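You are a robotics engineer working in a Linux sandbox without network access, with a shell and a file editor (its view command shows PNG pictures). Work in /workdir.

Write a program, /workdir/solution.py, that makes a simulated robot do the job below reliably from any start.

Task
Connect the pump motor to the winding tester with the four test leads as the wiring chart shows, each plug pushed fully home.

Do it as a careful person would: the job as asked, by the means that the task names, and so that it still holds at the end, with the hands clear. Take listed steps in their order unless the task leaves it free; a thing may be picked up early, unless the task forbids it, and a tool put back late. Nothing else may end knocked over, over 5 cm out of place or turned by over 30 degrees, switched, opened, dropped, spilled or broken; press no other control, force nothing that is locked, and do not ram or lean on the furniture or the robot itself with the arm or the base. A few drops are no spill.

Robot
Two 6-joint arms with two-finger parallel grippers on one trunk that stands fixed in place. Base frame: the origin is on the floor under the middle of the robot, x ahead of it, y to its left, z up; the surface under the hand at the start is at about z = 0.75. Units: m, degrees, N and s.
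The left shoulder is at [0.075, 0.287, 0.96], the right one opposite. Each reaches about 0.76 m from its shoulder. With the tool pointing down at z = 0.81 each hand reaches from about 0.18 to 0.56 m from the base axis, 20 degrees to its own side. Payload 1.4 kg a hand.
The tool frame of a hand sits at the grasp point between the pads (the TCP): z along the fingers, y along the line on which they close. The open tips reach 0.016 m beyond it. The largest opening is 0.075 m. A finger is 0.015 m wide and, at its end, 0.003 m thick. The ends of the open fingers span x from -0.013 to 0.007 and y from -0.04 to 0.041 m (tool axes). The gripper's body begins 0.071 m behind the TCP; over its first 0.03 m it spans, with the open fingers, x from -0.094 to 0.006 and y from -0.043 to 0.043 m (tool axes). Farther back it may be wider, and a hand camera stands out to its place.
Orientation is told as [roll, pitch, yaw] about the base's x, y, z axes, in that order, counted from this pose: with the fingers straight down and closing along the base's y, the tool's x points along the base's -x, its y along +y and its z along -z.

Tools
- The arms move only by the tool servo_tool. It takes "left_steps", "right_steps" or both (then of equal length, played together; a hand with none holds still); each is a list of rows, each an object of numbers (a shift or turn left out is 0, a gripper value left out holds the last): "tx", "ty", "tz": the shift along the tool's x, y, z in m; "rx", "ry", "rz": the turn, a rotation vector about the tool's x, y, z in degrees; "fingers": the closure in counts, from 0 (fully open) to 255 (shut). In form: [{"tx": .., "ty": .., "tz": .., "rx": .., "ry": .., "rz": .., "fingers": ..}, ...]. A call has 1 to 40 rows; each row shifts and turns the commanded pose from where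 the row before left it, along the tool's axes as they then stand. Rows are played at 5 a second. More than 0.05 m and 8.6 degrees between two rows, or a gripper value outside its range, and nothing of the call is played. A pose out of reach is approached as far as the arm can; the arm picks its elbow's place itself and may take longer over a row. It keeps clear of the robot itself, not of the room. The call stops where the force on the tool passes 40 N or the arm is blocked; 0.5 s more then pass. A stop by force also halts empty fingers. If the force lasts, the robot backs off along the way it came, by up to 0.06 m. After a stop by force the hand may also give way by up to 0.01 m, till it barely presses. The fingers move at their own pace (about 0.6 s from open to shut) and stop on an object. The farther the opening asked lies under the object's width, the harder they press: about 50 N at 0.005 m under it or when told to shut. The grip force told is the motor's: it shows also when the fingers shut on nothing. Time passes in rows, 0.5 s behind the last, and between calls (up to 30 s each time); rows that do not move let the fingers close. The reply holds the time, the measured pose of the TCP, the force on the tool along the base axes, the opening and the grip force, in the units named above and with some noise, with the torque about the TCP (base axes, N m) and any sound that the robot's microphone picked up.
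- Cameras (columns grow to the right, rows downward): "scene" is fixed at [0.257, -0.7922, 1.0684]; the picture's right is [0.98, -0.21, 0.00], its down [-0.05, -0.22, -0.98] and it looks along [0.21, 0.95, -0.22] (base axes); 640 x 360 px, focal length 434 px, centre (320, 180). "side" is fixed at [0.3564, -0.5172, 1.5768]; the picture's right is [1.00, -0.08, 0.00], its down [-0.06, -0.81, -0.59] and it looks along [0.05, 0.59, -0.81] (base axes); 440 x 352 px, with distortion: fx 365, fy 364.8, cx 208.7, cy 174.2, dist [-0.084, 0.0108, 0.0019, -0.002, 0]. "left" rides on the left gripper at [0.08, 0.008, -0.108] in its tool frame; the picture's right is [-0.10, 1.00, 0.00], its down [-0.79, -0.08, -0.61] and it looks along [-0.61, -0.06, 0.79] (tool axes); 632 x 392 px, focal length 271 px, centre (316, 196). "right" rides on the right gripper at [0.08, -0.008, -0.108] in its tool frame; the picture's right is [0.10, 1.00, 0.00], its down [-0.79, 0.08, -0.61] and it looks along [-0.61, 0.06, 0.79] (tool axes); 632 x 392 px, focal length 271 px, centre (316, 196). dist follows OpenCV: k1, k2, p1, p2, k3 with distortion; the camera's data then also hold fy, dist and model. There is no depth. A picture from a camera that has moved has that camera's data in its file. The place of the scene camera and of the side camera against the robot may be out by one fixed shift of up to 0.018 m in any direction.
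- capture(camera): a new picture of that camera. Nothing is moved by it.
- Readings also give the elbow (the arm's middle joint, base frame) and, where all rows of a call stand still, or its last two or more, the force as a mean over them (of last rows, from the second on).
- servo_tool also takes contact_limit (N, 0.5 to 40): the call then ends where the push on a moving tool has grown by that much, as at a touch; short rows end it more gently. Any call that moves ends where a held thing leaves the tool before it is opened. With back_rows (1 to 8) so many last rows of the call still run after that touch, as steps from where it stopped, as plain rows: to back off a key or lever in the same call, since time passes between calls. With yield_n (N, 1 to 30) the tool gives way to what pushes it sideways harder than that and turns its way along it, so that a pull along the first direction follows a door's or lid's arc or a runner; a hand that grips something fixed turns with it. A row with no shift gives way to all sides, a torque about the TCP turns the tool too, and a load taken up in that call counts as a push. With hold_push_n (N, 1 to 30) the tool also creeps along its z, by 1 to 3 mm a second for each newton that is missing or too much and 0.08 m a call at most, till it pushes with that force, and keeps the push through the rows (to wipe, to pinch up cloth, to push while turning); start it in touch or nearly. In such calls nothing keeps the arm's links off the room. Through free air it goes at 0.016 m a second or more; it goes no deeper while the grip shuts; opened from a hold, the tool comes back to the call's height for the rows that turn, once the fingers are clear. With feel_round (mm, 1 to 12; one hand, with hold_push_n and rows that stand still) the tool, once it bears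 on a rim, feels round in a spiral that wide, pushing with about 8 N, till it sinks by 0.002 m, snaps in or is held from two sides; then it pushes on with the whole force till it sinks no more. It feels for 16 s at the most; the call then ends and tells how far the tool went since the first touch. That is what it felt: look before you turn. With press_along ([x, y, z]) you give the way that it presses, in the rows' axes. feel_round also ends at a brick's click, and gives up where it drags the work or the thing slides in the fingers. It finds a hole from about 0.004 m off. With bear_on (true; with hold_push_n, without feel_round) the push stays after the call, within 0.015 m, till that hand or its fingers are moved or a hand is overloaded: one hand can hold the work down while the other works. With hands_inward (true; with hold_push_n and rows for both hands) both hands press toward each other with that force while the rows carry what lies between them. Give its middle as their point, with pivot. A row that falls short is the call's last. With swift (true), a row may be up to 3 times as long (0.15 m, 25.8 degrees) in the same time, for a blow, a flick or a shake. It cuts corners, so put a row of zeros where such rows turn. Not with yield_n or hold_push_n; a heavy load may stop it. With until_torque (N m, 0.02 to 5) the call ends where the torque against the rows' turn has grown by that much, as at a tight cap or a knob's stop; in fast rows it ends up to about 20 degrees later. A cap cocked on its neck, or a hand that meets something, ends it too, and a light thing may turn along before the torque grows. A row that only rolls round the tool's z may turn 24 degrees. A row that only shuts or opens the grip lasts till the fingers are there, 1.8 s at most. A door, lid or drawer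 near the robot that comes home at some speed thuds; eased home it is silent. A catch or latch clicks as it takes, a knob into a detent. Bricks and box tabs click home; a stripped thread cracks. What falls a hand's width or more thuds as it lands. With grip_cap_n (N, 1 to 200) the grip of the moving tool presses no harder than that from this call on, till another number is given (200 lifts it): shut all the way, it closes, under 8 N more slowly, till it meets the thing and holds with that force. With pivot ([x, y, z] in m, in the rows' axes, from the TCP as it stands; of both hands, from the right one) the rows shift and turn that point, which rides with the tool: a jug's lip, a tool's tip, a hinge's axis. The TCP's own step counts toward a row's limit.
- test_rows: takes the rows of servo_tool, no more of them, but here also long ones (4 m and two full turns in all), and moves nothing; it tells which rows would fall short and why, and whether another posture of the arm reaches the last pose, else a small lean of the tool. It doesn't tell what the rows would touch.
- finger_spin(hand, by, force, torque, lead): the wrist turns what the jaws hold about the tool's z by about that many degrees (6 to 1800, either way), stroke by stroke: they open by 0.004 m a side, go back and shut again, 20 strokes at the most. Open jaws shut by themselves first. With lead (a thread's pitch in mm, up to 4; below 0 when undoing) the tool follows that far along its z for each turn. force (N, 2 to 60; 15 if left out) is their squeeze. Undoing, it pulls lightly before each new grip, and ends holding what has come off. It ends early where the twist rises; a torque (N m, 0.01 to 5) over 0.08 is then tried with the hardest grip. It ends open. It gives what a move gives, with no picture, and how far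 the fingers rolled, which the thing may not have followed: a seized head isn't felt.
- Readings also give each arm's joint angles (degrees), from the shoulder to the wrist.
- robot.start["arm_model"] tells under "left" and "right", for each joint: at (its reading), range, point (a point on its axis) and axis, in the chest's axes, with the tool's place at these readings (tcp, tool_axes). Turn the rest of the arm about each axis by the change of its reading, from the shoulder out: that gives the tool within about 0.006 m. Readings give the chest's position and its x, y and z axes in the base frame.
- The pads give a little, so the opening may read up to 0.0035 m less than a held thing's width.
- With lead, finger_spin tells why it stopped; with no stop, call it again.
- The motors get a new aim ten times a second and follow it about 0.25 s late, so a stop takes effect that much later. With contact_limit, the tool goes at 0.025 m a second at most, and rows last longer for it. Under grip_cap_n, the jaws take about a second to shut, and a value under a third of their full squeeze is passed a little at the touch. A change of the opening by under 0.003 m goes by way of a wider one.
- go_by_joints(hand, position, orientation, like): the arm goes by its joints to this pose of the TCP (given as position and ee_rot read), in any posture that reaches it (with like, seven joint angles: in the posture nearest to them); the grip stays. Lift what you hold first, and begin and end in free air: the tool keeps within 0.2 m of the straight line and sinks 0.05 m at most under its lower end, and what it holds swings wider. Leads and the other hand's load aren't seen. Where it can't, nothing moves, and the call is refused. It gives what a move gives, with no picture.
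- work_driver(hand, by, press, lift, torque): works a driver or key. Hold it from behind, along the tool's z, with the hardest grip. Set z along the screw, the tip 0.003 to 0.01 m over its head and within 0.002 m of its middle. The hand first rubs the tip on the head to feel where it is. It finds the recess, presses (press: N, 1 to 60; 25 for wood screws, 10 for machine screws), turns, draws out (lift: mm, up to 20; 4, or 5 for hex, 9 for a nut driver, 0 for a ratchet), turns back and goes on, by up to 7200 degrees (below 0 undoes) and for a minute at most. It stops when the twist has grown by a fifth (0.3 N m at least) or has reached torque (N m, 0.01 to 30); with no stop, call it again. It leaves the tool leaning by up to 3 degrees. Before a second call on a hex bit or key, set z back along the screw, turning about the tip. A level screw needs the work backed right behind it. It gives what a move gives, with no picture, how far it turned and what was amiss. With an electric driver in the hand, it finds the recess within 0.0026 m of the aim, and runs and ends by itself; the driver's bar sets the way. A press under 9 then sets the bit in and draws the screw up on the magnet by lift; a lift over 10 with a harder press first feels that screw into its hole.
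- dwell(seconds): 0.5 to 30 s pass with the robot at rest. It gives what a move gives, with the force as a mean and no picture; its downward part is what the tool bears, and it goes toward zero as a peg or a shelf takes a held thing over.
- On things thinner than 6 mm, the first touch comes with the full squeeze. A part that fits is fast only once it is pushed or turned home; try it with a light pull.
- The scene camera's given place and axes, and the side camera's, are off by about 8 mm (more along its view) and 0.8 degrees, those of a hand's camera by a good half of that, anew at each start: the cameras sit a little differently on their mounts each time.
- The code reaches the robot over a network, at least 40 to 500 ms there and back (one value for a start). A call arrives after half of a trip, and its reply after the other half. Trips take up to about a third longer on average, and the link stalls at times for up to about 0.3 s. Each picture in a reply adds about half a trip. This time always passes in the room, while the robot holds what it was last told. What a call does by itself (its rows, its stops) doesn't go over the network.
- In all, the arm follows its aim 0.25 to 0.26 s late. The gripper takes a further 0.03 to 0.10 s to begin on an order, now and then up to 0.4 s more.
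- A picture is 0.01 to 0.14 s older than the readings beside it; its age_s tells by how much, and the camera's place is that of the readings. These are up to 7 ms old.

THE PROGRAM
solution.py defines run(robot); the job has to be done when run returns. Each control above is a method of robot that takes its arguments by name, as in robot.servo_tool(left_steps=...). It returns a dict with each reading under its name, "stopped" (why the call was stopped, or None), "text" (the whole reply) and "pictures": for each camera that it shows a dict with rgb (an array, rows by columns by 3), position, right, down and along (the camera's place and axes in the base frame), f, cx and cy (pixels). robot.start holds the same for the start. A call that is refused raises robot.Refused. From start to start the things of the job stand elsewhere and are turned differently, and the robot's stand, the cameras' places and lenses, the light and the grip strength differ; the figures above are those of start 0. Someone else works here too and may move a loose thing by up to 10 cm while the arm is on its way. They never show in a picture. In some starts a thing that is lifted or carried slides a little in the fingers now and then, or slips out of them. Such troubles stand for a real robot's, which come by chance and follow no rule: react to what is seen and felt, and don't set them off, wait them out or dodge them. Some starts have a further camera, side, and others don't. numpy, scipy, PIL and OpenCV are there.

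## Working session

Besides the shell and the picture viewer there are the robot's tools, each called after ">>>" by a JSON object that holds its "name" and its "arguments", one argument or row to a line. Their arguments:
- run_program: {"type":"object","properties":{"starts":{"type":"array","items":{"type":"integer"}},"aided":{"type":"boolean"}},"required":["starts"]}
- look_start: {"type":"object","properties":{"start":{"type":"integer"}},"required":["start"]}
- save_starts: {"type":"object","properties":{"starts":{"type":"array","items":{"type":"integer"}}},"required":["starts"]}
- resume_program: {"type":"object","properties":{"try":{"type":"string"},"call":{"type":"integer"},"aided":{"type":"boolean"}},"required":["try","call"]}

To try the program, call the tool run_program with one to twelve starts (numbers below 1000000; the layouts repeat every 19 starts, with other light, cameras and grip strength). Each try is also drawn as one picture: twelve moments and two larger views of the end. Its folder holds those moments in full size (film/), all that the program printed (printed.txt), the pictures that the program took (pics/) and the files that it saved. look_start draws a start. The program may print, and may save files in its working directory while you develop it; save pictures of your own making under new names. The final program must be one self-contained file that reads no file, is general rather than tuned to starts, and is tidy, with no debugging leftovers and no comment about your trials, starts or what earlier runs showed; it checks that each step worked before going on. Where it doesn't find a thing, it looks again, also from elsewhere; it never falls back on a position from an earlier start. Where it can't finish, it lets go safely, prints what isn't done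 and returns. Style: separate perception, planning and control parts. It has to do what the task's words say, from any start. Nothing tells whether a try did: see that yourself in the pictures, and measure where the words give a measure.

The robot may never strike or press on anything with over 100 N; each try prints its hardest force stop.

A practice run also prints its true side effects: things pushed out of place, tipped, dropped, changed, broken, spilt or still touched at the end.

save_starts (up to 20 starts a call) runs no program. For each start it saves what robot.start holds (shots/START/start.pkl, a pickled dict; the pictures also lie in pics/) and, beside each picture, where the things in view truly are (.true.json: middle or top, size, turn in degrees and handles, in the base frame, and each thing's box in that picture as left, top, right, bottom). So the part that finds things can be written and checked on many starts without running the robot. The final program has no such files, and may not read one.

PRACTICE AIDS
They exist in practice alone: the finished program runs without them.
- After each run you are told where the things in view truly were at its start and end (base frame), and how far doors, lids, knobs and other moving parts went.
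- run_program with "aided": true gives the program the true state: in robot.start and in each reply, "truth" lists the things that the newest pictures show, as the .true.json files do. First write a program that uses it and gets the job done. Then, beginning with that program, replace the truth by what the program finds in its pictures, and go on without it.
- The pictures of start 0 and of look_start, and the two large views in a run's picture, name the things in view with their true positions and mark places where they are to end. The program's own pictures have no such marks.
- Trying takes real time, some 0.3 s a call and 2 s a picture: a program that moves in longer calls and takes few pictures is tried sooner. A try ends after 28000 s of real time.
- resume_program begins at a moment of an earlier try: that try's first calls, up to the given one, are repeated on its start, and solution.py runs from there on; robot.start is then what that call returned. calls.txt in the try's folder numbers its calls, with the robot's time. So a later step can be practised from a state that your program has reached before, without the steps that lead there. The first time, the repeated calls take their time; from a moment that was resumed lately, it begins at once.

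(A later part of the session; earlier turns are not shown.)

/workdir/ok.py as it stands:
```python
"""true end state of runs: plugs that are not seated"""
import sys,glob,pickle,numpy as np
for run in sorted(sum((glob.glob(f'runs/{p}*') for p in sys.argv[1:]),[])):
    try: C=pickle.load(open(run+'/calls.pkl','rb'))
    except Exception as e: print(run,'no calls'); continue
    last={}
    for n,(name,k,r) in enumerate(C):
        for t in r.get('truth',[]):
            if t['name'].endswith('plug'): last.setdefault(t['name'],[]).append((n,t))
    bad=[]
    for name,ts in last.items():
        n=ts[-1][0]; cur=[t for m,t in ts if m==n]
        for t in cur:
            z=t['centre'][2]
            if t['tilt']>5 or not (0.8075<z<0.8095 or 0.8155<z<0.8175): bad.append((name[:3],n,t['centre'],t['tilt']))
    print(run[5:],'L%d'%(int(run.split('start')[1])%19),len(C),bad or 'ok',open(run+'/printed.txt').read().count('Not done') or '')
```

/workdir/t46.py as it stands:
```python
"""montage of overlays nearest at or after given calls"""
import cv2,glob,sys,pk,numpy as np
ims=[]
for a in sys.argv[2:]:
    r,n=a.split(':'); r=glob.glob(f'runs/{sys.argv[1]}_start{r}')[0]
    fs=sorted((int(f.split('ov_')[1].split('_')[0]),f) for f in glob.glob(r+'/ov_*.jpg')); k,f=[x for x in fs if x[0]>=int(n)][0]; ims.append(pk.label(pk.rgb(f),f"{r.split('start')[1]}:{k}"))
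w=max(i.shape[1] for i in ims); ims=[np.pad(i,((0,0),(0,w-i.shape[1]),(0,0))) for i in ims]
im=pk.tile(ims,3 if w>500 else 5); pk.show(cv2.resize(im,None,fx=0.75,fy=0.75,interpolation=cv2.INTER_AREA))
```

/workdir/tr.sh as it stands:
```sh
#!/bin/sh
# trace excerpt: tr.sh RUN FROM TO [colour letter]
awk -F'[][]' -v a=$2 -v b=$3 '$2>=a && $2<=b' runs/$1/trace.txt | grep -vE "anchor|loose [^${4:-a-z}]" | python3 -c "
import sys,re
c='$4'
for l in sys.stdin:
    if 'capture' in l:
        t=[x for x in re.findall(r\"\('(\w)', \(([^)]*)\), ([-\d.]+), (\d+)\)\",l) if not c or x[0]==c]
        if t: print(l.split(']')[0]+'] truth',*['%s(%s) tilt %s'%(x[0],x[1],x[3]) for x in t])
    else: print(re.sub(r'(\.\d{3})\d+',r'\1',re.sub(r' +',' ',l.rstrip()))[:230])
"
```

>>> {"name": "run_program", "arguments": {
  "starts": [153,154,155,156,161,163,164,165,166,167,168,170],
  "aided": true
}}

```text
start 153: the program ran to its end; ended at 516 s after 299 calls; force stops 0; side effects: none; picture: runs/018_start153/film.png
truly, at the start (base frame, m): red test lead middle [0.229, 0.21, 0.737]; red test plug middle [0.267, 0.051, 0.756], turned -155.0 degrees; red test plug middle [0.307, 0.069, 0.756], turned -154.0 degrees; blue test lead middle [0.284, -0.196, 0.753]; blue test plug middle [0.272, -0.032, 0.756], turned -4.0 degrees; blue test plug middle [0.316, -0.035, 0.756], turned -4.0 degrees; yellow test lead middle [0.385, 0.278, 0.753]; yellow test plug middle [0.366, 0.114, 0.756], turned -179.0 degrees; yellow test plug middle [0.41, 0.114, 0.756], turned -179.0 degrees; green test lead middle [0.352, -0.342, 0.753]; green test plug middle [0.304, -0.183, 0.756], turned 9.0 degrees; green test plug middle [0.348, -0.176, 0.756], turned 9.0 degrees
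truly, at the end (base frame, m): red test lead middle [0.485, 0.052, 0.824]; red test plug middle [0.509, -0.09, 0.816], turned 29.0 degrees; red test plug middle [0.502, 0.13, 0.808], turned 43.0 degrees; blue test lead middle [0.475, 0.005, 0.817]; blue test plug middle [0.502, 0.21, 0.808], turned 114.0 degrees; blue test plug middle [0.509, -0.13, 0.816], turned 90.0 degrees; yellow test lead middle [0.495, 0.019, 0.837]; yellow test plug middle [0.502, 0.09, 0.808], turned 93.0 degrees; yellow test plug middle [0.509, -0.17, 0.816], turned 179.0 degrees; green test lead middle [0.487, -0.043, 0.835]; green test plug middle [0.502, 0.17, 0.808], turned 151.0 degrees; green test plug middle [0.509, -0.21, 0.816], turned 88.0 degrees
  return _methods._mean(a, axis=axis, dtype=dtype,
  ret = ret.dtype.type(ret / rcount)

start 154: the program ran to its end; ended at 563 s after 332 calls; force stops 0; side effects: none; picture: runs/018_start154/film.png
truly, at the start (base frame, m): red test lead middle [0.345, 0.201, 0.753]; red test plug middle [0.318, 0.037, 0.756], turned 178.0 degrees; red test plug middle [0.362, 0.036, 0.756], turned 178.0 degrees; blue test lead middle [0.356, -0.272, 0.753]; blue test plug middle [0.317, -0.111, 0.756], turned 6.0 degrees; blue test plug middle [0.36, -0.107, 0.756], turned 6.0 degrees; yellow test lead middle [0.431, 0.146, 0.753]; yellow test plug middle [0.399, -0.012, 0.756], turned 167.0 degrees; yellow test plug middle [0.442, -0.022, 0.756], turned 167.0 degrees; green test lead middle [0.455, -0.306, 0.753]; green test plug middle [0.399, -0.15, 0.756], turned 12.0 degrees; green test plug middle [0.442, -0.141, 0.756], turned 12.0 degrees
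truly, at the end (base frame, m): red test lead middle [0.529, 0.005, 0.815]; red test plug middle [0.559, -0.14, 0.816], turned 28.0 degrees; red test plug middle [0.552, 0.08, 0.808], turned 92.0 degrees; blue test lead middle [0.548, -0.027, 0.832]; blue test plug middle [0.559, -0.18, 0.816], turned 89.0 degrees; blue test plug middle [0.552, 0.16, 0.808], turned 147.0 degrees; yellow test lead middle [0.539, -0.069, 0.822]; yellow test plug middle [0.552, 0.04, 0.808], turned 91.0 degrees; yellow test plug middle [0.559, -0.22, 0.816], turned 61.0 degrees; green test lead middle [0.54, -0.097, 0.831]; green test plug middle [0.559, -0.26, 0.816], turned 90.0 degrees; green test plug middle [0.552, 0.12, 0.808], turned 62.0 degrees
  return _methods._mean(a, axis=axis, dtype=dtype,
  ret = ret.dtype.type(ret / rcount)

start 155: the program ran to its end; ended at 550 s after 367 calls; force stops 0; side effects: none; picture: runs/018_start155/film.png
truly, at the start (base frame, m): red test lead middle [0.438, 0.112, 0.753]; red test plug middle [0.461, -0.006, 0.756], turned 147.0 degrees; red test plug middle [0.498, -0.03, 0.756], turned 147.0 degrees; blue test lead middle [0.39, -0.252, 0.753]; blue test plug middle [0.323, -0.101, 0.756], turned 16.0 degrees; blue test plug middle [0.365, -0.089, 0.756], turned 16.0 degrees; yellow test lead middle [0.274, 0.139, 0.733]; yellow test plug middle [0.311, -0.02, 0.756], turned -156.0 degrees; yellow test plug middle [0.351, -0.001, 0.756], turned -155.0 degrees; green test lead middle [0.476, -0.359, 0.753]; green test plug middle [0.422, -0.203, 0.756], turned 11.0 degrees; green test plug middle [0.466, -0.194, 0.756], turned 11.0 degrees
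truly, at the end (base frame, m): red test lead middle [0.515, 0.039, 0.805]; red test plug middle [0.559, -0.09, 0.816], turned 92.0 degrees; red test plug middle [0.552, 0.13, 0.808], turned 90.0 degrees; blue test lead middle [0.531, 0.014, 0.82]; blue test plug middle [0.552, 0.21, 0.808], turned 119.0 degrees; blue test plug middle [0.559, -0.13, 0.816], turned 82.0 degrees; yellow test lead middle [0.546, -0.014, 0.824]; yellow test plug middle [0.552, 0.09, 0.808], turned 20.0 degrees; yellow test plug middle [0.559, -0.17, 0.816], turned 20.0 degrees; green test lead middle [0.542, -0.042, 0.831]; green test plug middle [0.559, -0.21, 0.816], turned 89.0 degrees; green test plug middle [0.552, 0.17, 0.808], turned 104.0 degrees
  return _methods._mean(a, axis=axis, dtype=dtype,
  ret = ret.dtype.type(ret / rcount)

start 156: the program ran to its end; ended at 457 s after 305 calls; force stops 0; side effects: none; picture: runs/018_start156/film.png
truly, at the start (base frame, m): red test lead middle [0.325, 0.096, 0.752]; red test plug middle [0.311, -0.069, 0.756], turned -177.0 degrees; red test plug middle [0.355, -0.066, 0.756], turned -177.0 degrees; blue test lead middle [0.335, -0.391, 0.753]; blue test plug middle [0.316, -0.226, 0.756], turned -1.0 degrees; blue test plug middle [0.36, -0.227, 0.756], turned -1.0 degrees; yellow test lead middle [0.428, 0.11, 0.753]; yellow test plug middle [0.412, -0.055, 0.756], turned -178.0 degrees; yellow test plug middle [0.456, -0.054, 0.756], turned -178.0 degrees; green test lead middle [0.478, -0.366, 0.753]; green test plug middle [0.42, -0.211, 0.756], turned 13.0 degrees; green test plug middle [0.463, -0.201, 0.756], turned 13.0 degrees
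truly, at the end (base frame, m): red test lead middle [0.543, -0.059, 0.828]; red test plug middle [0.559, -0.19, 0.816], turned 13.0 degrees; red test plug middle [0.552, 0.03, 0.808], turned 89.0 degrees; blue test lead middle [0.533, -0.085, 0.828]; blue test plug middle [0.552, 0.11, 0.808], turned 146.0 degrees; blue test plug middle [0.559, -0.23, 0.816], turned 92.0 degrees; yellow test lead middle [0.53, -0.093, 0.815]; yellow test plug middle [0.552, -0.01, 0.809], turned 89.0 degrees; yellow test plug middle [0.559, -0.27, 0.816], turned 118.0 degrees; green test lead middle [0.543, -0.144, 0.837]; green test plug middle [0.559, -0.31, 0.816], turned 90.0 degrees; green test plug middle [0.552, 0.07, 0.808], turned 64.0 degrees
  return _methods._mean(a, axis=axis, dtype=dtype,
  ret = ret.dtype.type(ret / rcount)

start 161: the program ran to its end; ended at 660 s after 405 calls; force stops 0; side effects: none; picture: runs/018_start161/film.png
truly, at the start (base frame, m): red test lead middle [0.37, 0.274, 0.753]; red test plug middle [0.326, 0.115, 0.756], turned 172.0 degrees; red test plug middle [0.369, 0.109, 0.756], turned 172.0 degrees; blue test lead middle [0.437, -0.113, 0.753]; blue test plug middle [0.415, 0.05, 0.756], turned 3.0 degrees; blue test plug middle [0.459, 0.052, 0.756], turned 2.0 degrees; yellow test lead middle [0.446, 0.302, 0.753]; yellow test plug middle [0.411, 0.14, 0.756], turned 175.0 degrees; yellow test plug middle [0.455, 0.136, 0.756], turned 175.0 degrees; green test lead middle [0.491, -0.221, 0.753]; green test plug middle [0.429, -0.067, 0.756], turned 12.0 degrees; green test plug middle [0.472, -0.056, 0.756], turned 14.0 degrees
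truly, at the end (base frame, m): red test lead middle [0.531, 0.09, 0.818]; red test plug middle [0.559, -0.04, 0.816], turned 29.0 degrees; red test plug middle [0.552, 0.18, 0.808], turned 90.0 degrees; blue test lead middle [0.535, 0.082, 0.834]; blue test plug middle [0.552, 0.26, 0.808], turned 59.0 degrees; blue test plug middle [0.559, -0.08, 0.816], turned 30.0 degrees; yellow test lead middle [0.535, 0.06, 0.824]; yellow test plug middle [0.552, 0.14, 0.808], turned 88.0 degrees; yellow test plug middle [0.559, -0.119, 0.816], turned 92.0 degrees; green test lead middle [0.537, 0.008, 0.833]; green test plug middle [0.552, 0.22, 0.808], turned 118.0 degrees; green test plug middle [0.559, -0.16, 0.816], turned 89.0 degrees
  return _methods._mean(a, axis=axis, dtype=dtype,
  ret = ret.dtype.type(ret / rcount)

start 163: the program ran to its end; ended at 562 s after 366 calls; force stops 0; side effects: none; picture: runs/018_start163/film.png
truly, at the start (base frame, m): red test lead middle [0.312, 0.25, 0.752]; red test plug middle [0.319, 0.085, 0.756], turned -170.0 degrees; red test plug middle [0.362, 0.093, 0.756], turned -170.0 degrees; blue test lead middle [0.326, -0.191, 0.752]; blue test plug middle [0.315, -0.025, 0.756], turned -4.0 degrees; blue test plug middle [0.359, -0.029, 0.756], turned -4.0 degrees; yellow test lead middle [0.443, 0.28, 0.753]; yellow test plug middle [0.399, 0.12, 0.756], turned 172.0 degrees; yellow test plug middle [0.443, 0.114, 0.756], turned 172.0 degrees; green test lead middle [0.475, -0.174, 0.753]; green test plug middle [0.436, -0.033, 0.756], turned 34.0 degrees; green test plug middle [0.473, -0.009, 0.756], turned 34.0 degrees
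truly, at the end (base frame, m): red test lead middle [0.525, 0.094, 0.818]; red test plug middle [0.559, -0.04, 0.816], turned 32.0 degrees; red test plug middle [0.552, 0.18, 0.808], turned 91.0 degrees; blue test lead middle [0.524, 0.07, 0.829]; blue test plug middle [0.552, 0.26, 0.808], turned 148.0 degrees; blue test plug middle [0.559, -0.08, 0.816], turned 92.0 degrees; yellow test lead middle [0.54, 0.066, 0.833]; yellow test plug middle [0.552, 0.14, 0.808], turned 94.0 degrees; yellow test plug middle [0.559, -0.119, 0.816], turned 149.0 degrees; green test lead middle [0.536, 0.012, 0.848]; green test plug middle [0.559, -0.16, 0.816], turned 88.0 degrees; green test plug middle [0.552, 0.22, 0.808], turned 61.0 degrees
  return _methods._mean(a, axis=axis, dtype=dtype,
  ret = ret.dtype.type(ret / rcount)

start 164: the program ran to its end; ended at 883 s after 421 calls; force stops 1, the hardest at 40 N; side effects: none; picture: runs/018_start164/film.png
truly, at the start (base frame, m): red test lead middle [0.354, 0.38, 0.753]; red test plug middle [0.315, 0.22, 0.756], turned 174.0 degrees; red test plug middle [0.359, 0.215, 0.756], turned 174.0 degrees; blue test lead middle [0.264, -0.216, 0.719]; blue test plug middle [0.315, -0.066, 0.756], turned -32.0 degrees; blue test plug middle [0.352, -0.09, 0.756], turned -33.0 degrees; yellow test lead middle [0.39, 0.25, 0.753]; yellow test plug middle [0.327, 0.112, 0.756], turned -148.0 degrees; yellow test plug middle [0.364, 0.135, 0.756], turned -148.0 degrees; green test lead middle [0.469, -0.065, 0.753]; green test plug middle [0.432, 0.079, 0.756], turned 30.0 degrees; green test plug middle [0.47, 0.101, 0.756], turned 30.0 degrees
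truly, at the end (base frame, m): red test lead middle [0.542, 0.144, 0.821]; red test plug middle [0.552, 0.23, 0.808], turned 91.0 degrees; red test plug middle [0.559, 0.01, 0.816], turned 100.0 degrees; blue test lead middle [0.539, 0.113, 0.832]; blue test plug middle [0.552, 0.31, 0.808], turned 151.0 degrees; blue test plug middle [0.559, -0.03, 0.816], turned 117.0 degrees; yellow test lead middle [0.547, 0.078, 0.813]; yellow test plug middle [0.559, -0.07, 0.816], turned 98.0 degrees; yellow test plug middle [0.552, 0.19, 0.808], turned 121.0 degrees; green test lead middle [0.523, 0.066, 0.83]; green test plug middle [0.552, 0.27, 0.808], turned 115.0 degrees; green test plug middle [0.559, -0.11, 0.816], turned 60.0 degrees
  return _methods._mean(a, axis=axis, dtype=dtype,
  ret = ret.dtype.type(ret / rcount)

start 165: the program ran to its end; ended at 570 s after 316 calls; force stops 0; side effects: none; picture: runs/018_start165/film.png
truly, at the start (base frame, m): red test lead middle [0.342, 0.156, 0.753]; red test plug middle [0.31, -0.007, 0.756], turned 177.0 degrees; red test plug middle [0.354, -0.009, 0.756], turned 177.0 degrees; blue test lead middle [0.387, -0.274, 0.753]; blue test plug middle [0.315, -0.125, 0.756], turned 18.0 degrees; blue test plug middle [0.357, -0.112, 0.756], turned 18.0 degrees; yellow test lead middle [0.431, 0.118, 0.753]; yellow test plug middle [0.403, -0.046, 0.756], turned 178.0 degrees; yellow test plug middle [0.447, -0.047, 0.756], turned 178.0 degrees; green test lead middle [0.466, -0.416, 0.753]; green test plug middle [0.419, -0.257, 0.757], turned 8.0 degrees; green test plug middle [0.461, -0.25, 0.756], turned 10.0 degrees
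truly, at the end (base frame, m): red test lead middle [0.54, -0.057, 0.821]; red test plug middle [0.559, -0.19, 0.816], turned 15.0 degrees; red test plug middle [0.552, 0.03, 0.808], turned 90.0 degrees; blue test lead middle [0.551, -0.102, 0.832]; blue test plug middle [0.559, -0.23, 0.816], turned 89.0 degrees; blue test plug middle [0.552, 0.11, 0.808], turned 29.0 degrees; yellow test lead middle [0.534, -0.093, 0.819]; yellow test plug middle [0.552, -0.01, 0.808], turned 91.0 degrees; yellow test plug middle [0.559, -0.27, 0.816], turned 118.0 degrees; green test lead middle [0.536, -0.145, 0.829]; green test plug middle [0.552, 0.07, 0.808], turned 150.0 degrees; green test plug middle [0.559, -0.31, 0.816], turned 92.0 degrees
  return _methods._mean(a, axis=axis, dtype=dtype,
  ret = ret.dtype.type(ret / rcount)

start 166: the program ran to its end; ended at 769 s after 428 calls; force stops 0; side effects: none; picture: runs/018_start166/film.png
truly, at the start (base frame, m): red test lead middle [0.361, 0.249, 0.753]; red test plug middle [0.375, 0.104, 0.756], turned 171.0 degrees; red test plug middle [0.418, 0.097, 0.756], turned 171.0 degrees; blue test lead middle [0.348, -0.139, 0.753]; blue test plug middle [0.319, 0.027, 0.756], turned 3.0 degrees; blue test plug middle [0.364, 0.023, 0.756], turned -4.0 degrees; yellow test lead middle [0.452, 0.332, 0.753]; yellow test plug middle [0.393, 0.177, 0.756], turned 167.0 degrees; yellow test plug middle [0.436, 0.166, 0.756], turned 167.0 degrees; green test lead middle [0.41, -0.188, 0.753]; green test plug middle [0.431, -0.026, 0.756], turned -12.0 degrees; green test plug middle [0.475, -0.034, 0.756], turned -20.0 degrees
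truly, at the end (base frame, m): red test lead middle [0.51, 0.148, 0.805]; red test plug middle [0.559, 0.01, 0.816], turned 84.0 degrees; red test plug middle [0.552, 0.23, 0.808], turned 90.0 degrees; blue test lead middle [0.543, 0.095, 0.839]; blue test plug middle [0.559, -0.03, 0.817], turned 61.0 degrees; blue test plug middle [0.552, 0.31, 0.808], turned 85.0 degrees; yellow test lead middle [0.573, 0.109, 0.847]; yellow test plug middle [0.559, -0.069, 0.816], turned 94.0 degrees; yellow test plug middle [0.552, 0.19, 0.808], turned 31.0 degrees; green test lead middle [0.547, 0.076, 0.848]; green test plug middle [0.559, -0.109, 0.816], turned 59.0 degrees; green test plug middle [0.552, 0.27, 0.808], turned 73.0 degrees
  return _methods._mean(a, axis=axis, dtype=dtype,
  ret = ret.dtype.type(ret / rcount)

start 167: the program ran to its end; ended at 565 s after 358 calls; force stops 0; side effects: none; picture: runs/018_start167/film.png
truly, at the start (base frame, m): red test lead middle [0.36, 0.216, 0.753]; red test plug middle [0.347, 0.055, 0.756], turned 175.0 degrees; red test plug middle [0.391, 0.052, 0.756], turned 175.0 degrees; blue test lead middle [0.324, -0.262, 0.752]; blue test plug middle [0.325, -0.096, 0.756], turned -8.0 degrees; blue test plug middle [0.369, -0.102, 0.756], turned -8.0 degrees; yellow test lead middle [0.42, 0.317, 0.753]; yellow test plug middle [0.394, 0.153, 0.756], turned 179.0 degrees; yellow test plug middle [0.438, 0.152, 0.756], turned 179.0 degrees; green test lead middle [0.451, -0.214, 0.753]; green test plug middle [0.421, -0.065, 0.756], turned 25.0 degrees; green test plug middle [0.461, -0.047, 0.756], turned 25.0 degrees
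truly, at the end (base frame, m): red test lead middle [0.542, 0.086, 0.817]; red test plug middle [0.552, 0.18, 0.808], turned 93.0 degrees; red test plug middle [0.559, -0.04, 0.816], turned 30.0 degrees; blue test lead middle [0.551, 0.046, 0.834]; blue test plug middle [0.559, -0.08, 0.816], turned 85.0 degrees; blue test plug middle [0.552, 0.26, 0.808], turned 59.0 degrees; yellow test lead middle [0.535, 0.055, 0.824]; yellow test plug middle [0.559, -0.12, 0.816], turned 30.0 degrees; yellow test plug middle [0.552, 0.14, 0.808], turned 92.0 degrees; green test lead middle [0.544, 0.014, 0.842]; green test plug middle [0.559, -0.16, 0.816], turned 88.0 degrees; green test plug middle [0.552, 0.22, 0.808], turned 59.0 degrees
  return _methods._mean(a, axis=axis, dtype=dtype,
  ret = ret.dtype.type(ret / rcount)

start 168: the program ran to its end; ended at 776 s after 437 calls; force stops 0; side effects: none; picture: runs/018_start168/film.png
truly, at the start (base frame, m): red test lead middle [0.396, 0.213, 0.754]; red test plug middle [0.319, 0.071, 0.756], turned 173.0 degrees; red test plug middle [0.365, 0.049, 0.757], turned 163.0 degrees; blue test lead middle [0.389, -0.308, 0.753]; blue test plug middle [0.328, -0.154, 0.756], turned 14.0 degrees; blue test plug middle [0.371, -0.144, 0.756], turned 11.0 degrees; yellow test lead middle [0.373, 0.21, 0.754]; yellow test plug middle [0.413, 0.047, 0.756], turned -157.0 degrees; yellow test plug middle [0.452, 0.067, 0.757], turned -158.0 degrees; green test lead middle [0.444, -0.313, 0.753]; green test plug middle [0.42, -0.151, 0.756], turned 10.0 degrees; green test plug middle [0.464, -0.148, 0.756], turned 0.0 degrees
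truly, at the end (base frame, m): red test lead middle [0.519, 0.033, 0.821]; red test plug middle [0.559, -0.09, 0.816], turned -150.0 degrees; red test plug middle [0.552, 0.13, 0.808], turned 40.0 degrees; blue test lead middle [0.55, 0.037, 0.838]; blue test plug middle [0.552, 0.21, 0.808], turned 154.0 degrees; blue test plug middle [0.559, -0.13, 0.816], turned -149.0 degrees; yellow test lead middle [0.501, -0.011, 0.82]; yellow test plug middle [0.552, 0.09, 0.808], turned 93.0 degrees; yellow test plug middle [0.559, -0.17, 0.816], turned 106.0 degrees; green test lead middle [0.536, -0.047, 0.84]; green test plug middle [0.559, -0.21, 0.816], turned 30.0 degrees; green test plug middle [0.552, 0.17, 0.808], turned 34.0 degrees
  return _methods._mean(a, axis=axis, dtype=dtype,
  ret = ret.dtype.type(ret / rcount)

start 170: the program ran to its end; ended at 624 s after 381 calls; force stops 0; side effects: none; picture: runs/018_start170/film.png
truly, at the start (base frame, m): red test lead middle [0.322, 0.164, 0.753]; red test plug middle [0.274, 0.019, 0.756], turned 150.0 degrees; red test plug middle [0.312, -0.003, 0.756], turned 150.0 degrees; blue test lead middle [0.283, -0.288, 0.753]; blue test plug middle [0.27, -0.123, 0.756], turned -3.0 degrees; blue test plug middle [0.314, -0.125, 0.756], turned -3.0 degrees; yellow test lead middle [0.38, 0.223, 0.753]; yellow test plug middle [0.351, 0.063, 0.756], turned 169.0 degrees; yellow test plug middle [0.394, 0.055, 0.756], turned 169.0 degrees; green test lead middle [0.422, -0.282, 0.753]; green test plug middle [0.384, -0.141, 0.756], turned 34.0 degrees; green test plug middle [0.42, -0.117, 0.756], turned 34.0 degrees
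truly, at the end (base frame, m): red test lead middle [0.483, 0.04, 0.817]; red test plug middle [0.502, 0.13, 0.808], turned 91.0 degrees; red test plug middle [0.509, -0.09, 0.816], turned 92.0 degrees; blue test lead middle [0.484, 0.011, 0.827]; blue test plug middle [0.502, 0.21, 0.808], turned 163.0 degrees; blue test plug middle [0.509, -0.13, 0.816], turned 89.0 degrees; yellow test lead middle [0.49, 0.006, 0.822]; yellow test plug middle [0.502, 0.09, 0.808], turned 91.0 degrees; yellow test plug middle [0.509, -0.169, 0.816], turned 122.0 degrees; green test lead middle [0.481, -0.043, 0.828]; green test plug middle [0.502, 0.17, 0.808], turned 88.0 degrees; green test plug middle [0.509, -0.21, 0.816], turned 89.0 degrees
  return _methods._mean(a, axis=axis, dtype=dtype,
  ret = ret.dtype.type(ret / rcount)
```

```bash
cd /workdir; python3 ok.py 018; ./sm.sh $(ls runs | grep ^018) | grep -vE "^\[[0-9]+\] [a-z]+-[mt] [LR] c[0-9.]+: 11 (x11 )?O (17! 23|17 23!) HOME $" | grep -v "MOVE: laid $" | cut -c1-250; cat runs/018_*/printed.txt | sort | uniq -c
```

```text
018_start153 L1 300 ok 
018_start154 L2 333 ok 
018_start155 L3 368 ok 
018_start156 L4 306 ok 
018_start161 L9 406 ok 
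018_start163 L11 367 ok 
018_start164 L12 422 ok 
018_start165 L13 317 ok 
018_start166 L14 429 ok 
018_start167 L15 359 ok 
018_start168 L16 438 ok 
018_start170 L18 382 ok 
== 018_start153 [299] END 1177.4996 74.0453
[264] green-m R c1.0: 11 O 17! 23 HOME
== 018_start154 [332] END 1203.1716 73.0707
[291] green-m R c2.1: 11 O 17! 23 HOME
== 018_start155 [367] END 1214.2952 76.8054
[330] green-m R c4.9: 11 O 17! 23 HOME
== 018_start156 [305] END 1103.7308 69.3202
[268] green-m R c2.6: 11 O 17! 23 HOME
== 018_start161 [405] END 1503.6694 91.7818
[151] yellow-t L c2.7: <154:the plug has been moved> 
[158] yellow-t L c6.7: <165:a finger came down on something> 
[169] yellow-t L c7.7: <172:the plug has been moved> 
[191] yellow-t L c3.0: 11 O 17! 23 HOME UNTANGLE(blue green right True) 
[225] green-t R c3.0: 
[235] blue-m L c1.6: laid 11 O 17! 23 HOME 
[363] green-m L c0.0: 11 O 17 23! HOME
== 018_start163 [366] END 1310.1557 83.728
[89] yellow-m L c0.0: 11 x11 x11 O 17! 23 HOME 
[324] green-m L c2.5: 11 O 17! 23 HOME
== 018_start164 [421] END 1598.0881 89.9721
[111] yellow-m L c5.2: 11 O 17 23! <142:the plug is not home> 
   [148] reseat 11 17 23 FSTOP155 28 <160:the plug is not home> 
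   [166] reseat PULLED171 SWEEP175 11 O 17! 23 <197:the plug is not home> 
   [203] reseat 
[379] green-m L c1.2: 11 O 17 23! HOME
== 018_start165 [316] END 1248.9621 68.0828
[279] green-m R c3.4: 11 O 17! 23 HOME
== 018_start166 [428] END 1643.3975 84.3658
UNTANGLE(red yello left False) 
[23] yellow-m L c0.6: laid 
[108] yellow-m L c3.5: 11 x11 x11 x11 x11 x<177:the pin does not find its hole> laid 
[393] green-m L c2.5: 11 O 17! 23 HOME
== 018_start167 [358] END 1190.579 74.5557
[309] green-m L c1.6: 11 x11 O 17 23! HOME
== 018_start168 [437] END 1724.9268 101.8199
UNTANGLE(red yello left True) 
[23] yellow-m L c1.9: 
[34] red-t R c5.1: laid <48:the plug sits badly in the fingers> laid 
[107] FETCH red-t L c15.8: laid 
[141] FETCH red-t L c15.7: laid 
[227] yellow-t L c0.5: 11 O 17! 23 HOME UNTANGLE(blue green right True) 
[260] green-t R c0.0: 
[270] blue-m L c5.6: laid <283:the plug sits badly in the fingers> laid 
[292] blue-t R c0.0: 11 O 17 23! <322:the plug is not home> 
   [328] reseat 
[400] green-m R c0.4: 11 O 17! 23 HOME
== 018_start170 [381] END 1408.1905 133.9379
[232] green-t R c4.6: <239:a finger came down on something> 
[243] green-t R c3.7: <248:a finger came down on something> 
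[325] FETCH green-m R c15.1: laid 
[343] green-m R c1.1: 11 O 17! 23 HOME
     12   ret = ret.dtype.type(ret / rcount)
     12   return _methods._mean(a, axis=axis, dtype=dtype,
     12 
numpy/_core/_methods.py:144: RuntimeWarning: invalid value encountered in scalar divide
     12 
numpy/_core/fromnumeric.py:3860: RuntimeWarning: Mean of empty slice.
```

```bash
cd /workdir; ./tr.sh 018_start164 130 206 y | grep -vE "servo" | cut -c1-220; ./tr.sh 018_start168 312 332 b | grep -vE "servo" | cut -c1-220; python3 t46.py 018 164:142 164:148 164:160 164:197 164:203 168:322 168:328
```

```text
[131] ready [-0.5 0. ] [-0.363 -0.037 3.154]
[132] dipped [ 1.024 0.111 -2.665]
[133] pushed 11 False [-3.808 0.438 -7.727] [-0.04 0.387 -0.382] [6.32, -1.37, 3.77]
[134] truth y(0.328, 0.111, 0.756) tilt 90 y(0.552, 0.19, 0.815) tilt 1
[135] locate 0.014 tip [-0.196 0.373 -7.262] dir [ 0.009 -0.005 -0.999] seen [0.985 0.934 0.554 0.883] moved [-0.278 0.181 -0.160 2.260 -0.666 -1.785]
[135] CAUGHT [-0.196 0.373 -7.262]
[136] pushed 17 False [-2.671 -0.083 -7.607] [-0.043 0.772 -0.287] [0.7, -0.4, 15.44]
[137] pushed 23 True [-3.891 0.527 -9.331] [ 0.358 0.954 -0.308] [2.45, -0.42, 20.33]
[138] eased [ 0.516 -0.102 -0.490] [-4.43, -0.13, 2.48]
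[142] truth y(0.328, 0.111, 0.757) tilt 90 y(0.552, 0.19, 0.809) tilt 1
[142] seat ('yellow', 'motor') [0.371 0.139 2.935] [ 0.016 0.007 -0.999] 0.991 0.987
[142] SETBACK the plug is not home
[148] reseat [0.692 0.240 1.179] [ 0.012 0.041 -0.999 ] [1. 0.887 0.998 0.949]
[152] pushed 11 False [-2.926 0.717 -4.643] [ 0.237 0.587 -0.169] [-1.76, 0.19, 12.72]
[153] pushed 17 False [-2.473 1.722 -5.289 ] [ 0.642 0.774 -0.187] [-6.24, -0.36, 22.47]
[154] pushed 23 False [-2.525 1.433 -6.615] [ 0.549 1.263 -0.357] [-6.96, -0.1, 29.21]
[155] pushed 28 False [ 8.920 -2.261 10.543] [-0.437 -2.687 -0.353] [-4.58, -1.73, 33.92]
[156] eased [ 1.892 0.084 -2.733] [0.53, 0.09, 1.39]
[160] truth y(0.552, 0.19, 0.811) tilt 1
[160] seat ('yellow', 'motor') [0.627 0.109 4.178] [ 0.028 0.007 -0.999] 0.968 1.0
[160] SETBACK the plug is not home
[166] reseat [ 0.906 -0.231 2.645] [ 0.021 0.036 -0.999] [1. 0.969 0.983 0.932]
[171] PULLED [34.853 -8.066 56.938]
[172] eased [-1.219 0.590 -1.109] [-0.38, 0.33, -1.34]
[174] truth y(0.327, 0.111, 0.756) tilt 90 y(0.549, 0.192, 0.842) tilt 1
[175] locate 0.012 tip [-1.862 1.825 19.753] dir [ 0.005 0.001 -1. ] seen [0.996 0.980 0.486 0.855] moved [ -0.019 0.410 0.796 0.890 -0.444 514.629]
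[175] hold [-0.019 0.410 0.796] 0.855 False
[175] SWEEP (0.012, 0.0) (-0.055, 0.0)
[176] swept [ 0.103 -0.600 22.139]
[177] swept [11.475 -0.417 24.050]
[178] swept [11.315 -0.297 1.204]
[179] swept [-54.703 0.816 -1.990]
[180] swept [-55.106 0.720 4.507]
[182] truth y(0.327, 0.111, 0.756) tilt 90 y(0.547, 0.19, 0.829) tilt 1
[183] locate 0.012 tip [-4.775 -0.754 7.508] dir [-0.003 -0.005 -1. ] seen [0.989 0.980 0.455 0.927] moved [ 0.141 0.869 -0.57 4.887 4.715 519.775]
[183] hold [0.121 1.279 0.226] 0.927 False
[186] ready [-0.5 0. ] [-0.048 0.189 2.196]
[187] dipped [ 1.065 0.116 -3.827]
[188] pushed 11 False [-2.894 0.640 -8.817] [-0.420 0.589 -0.759] [0.67, -0.55, 8.77]
[189] truth y(0.552, 0.19, 0.812) tilt 1
[190] locate 0.012 tip [ 0.399 0.048 -9.097] dir [ 0.004 -0.010 -0.999] seen [0.993 0.978 0.505 0.936] moved [ -0.124 0.431 0.212 8.454 0.282 522.507]
[190] CAUGHT [ 0.399 0.048 -9.097]
[191] pushed 17 True [-1.595 0.715 -8.257] [-0.128 0.679 -0.845] [-6.88, -0.31, 22.27]
[192] pushed 23 False [-3.414 2.042 -8.457] [-0.047 1.163 -1.062] [-14.28, -0.47, 33.64]
[193] eased [ 1.830 -0.374 0.377] [1.42, -0.35, -4.06]
[197] truth y(0.328, 0.111, 0.757) tilt 90 y(0.552, 0.19, 0.808) tilt 1
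[197] seat ('yellow', 'motor') [0.077 0.099 2.134] [-0.024 0.014 -0.999] 0.974 0.947
[197] SETBACK the plug is not home
[203] reseat [0.465 0.26 0.342] [-0.025 0.021 -0.999] [1. 0.983 0.990 0.908]
[312] dipped [ 0.977 0.368 -2.847]
[313] pushed 11 False [-3.585 0.705 -6.775] [0.655 0.755 0.390] [5.98, 1.5, 4.01]
[314] truth b(0.558, -0.13, 0.824) tilt 2
[315] locate 0.013 tip [-0.303 -0.028 -5.455] dir [ 0.037 0.013 -0.999] seen [0.997 0.997 0.271 1. ] moved [-0.198 -0.159 0.210 2.261 -0.421 -0.440]
[315] CAUGHT [-0.303 -0.028 -5.455]
[316] pushed 17 False [-2.847 0.601 -7.311] [0.554 0.946 0.323 ] [4.21, 1.02, 11.55]
[317] pushed 23 True [-2.815 0.117 -7.602] [0.627 0.536 0.398] [5.9, 0.83, 19.12]
[318] eased [0.614 1.030 0.389] [3.92, 1.26, -4.64]
[322] truth b(0.559, -0.13, 0.816) tilt 1
[322] seat ('blue', 'tester') [ 1.870 0.729 -0.350] [-0.001 -0.045 -0.999 ] 0.712 0.683
[322] SETBACK the plug is not home
[328] reseat [-0.245 0.068 -0.108] [-0.008 -0.007 -0.999] [1. 0.997 1. 0.992]
```

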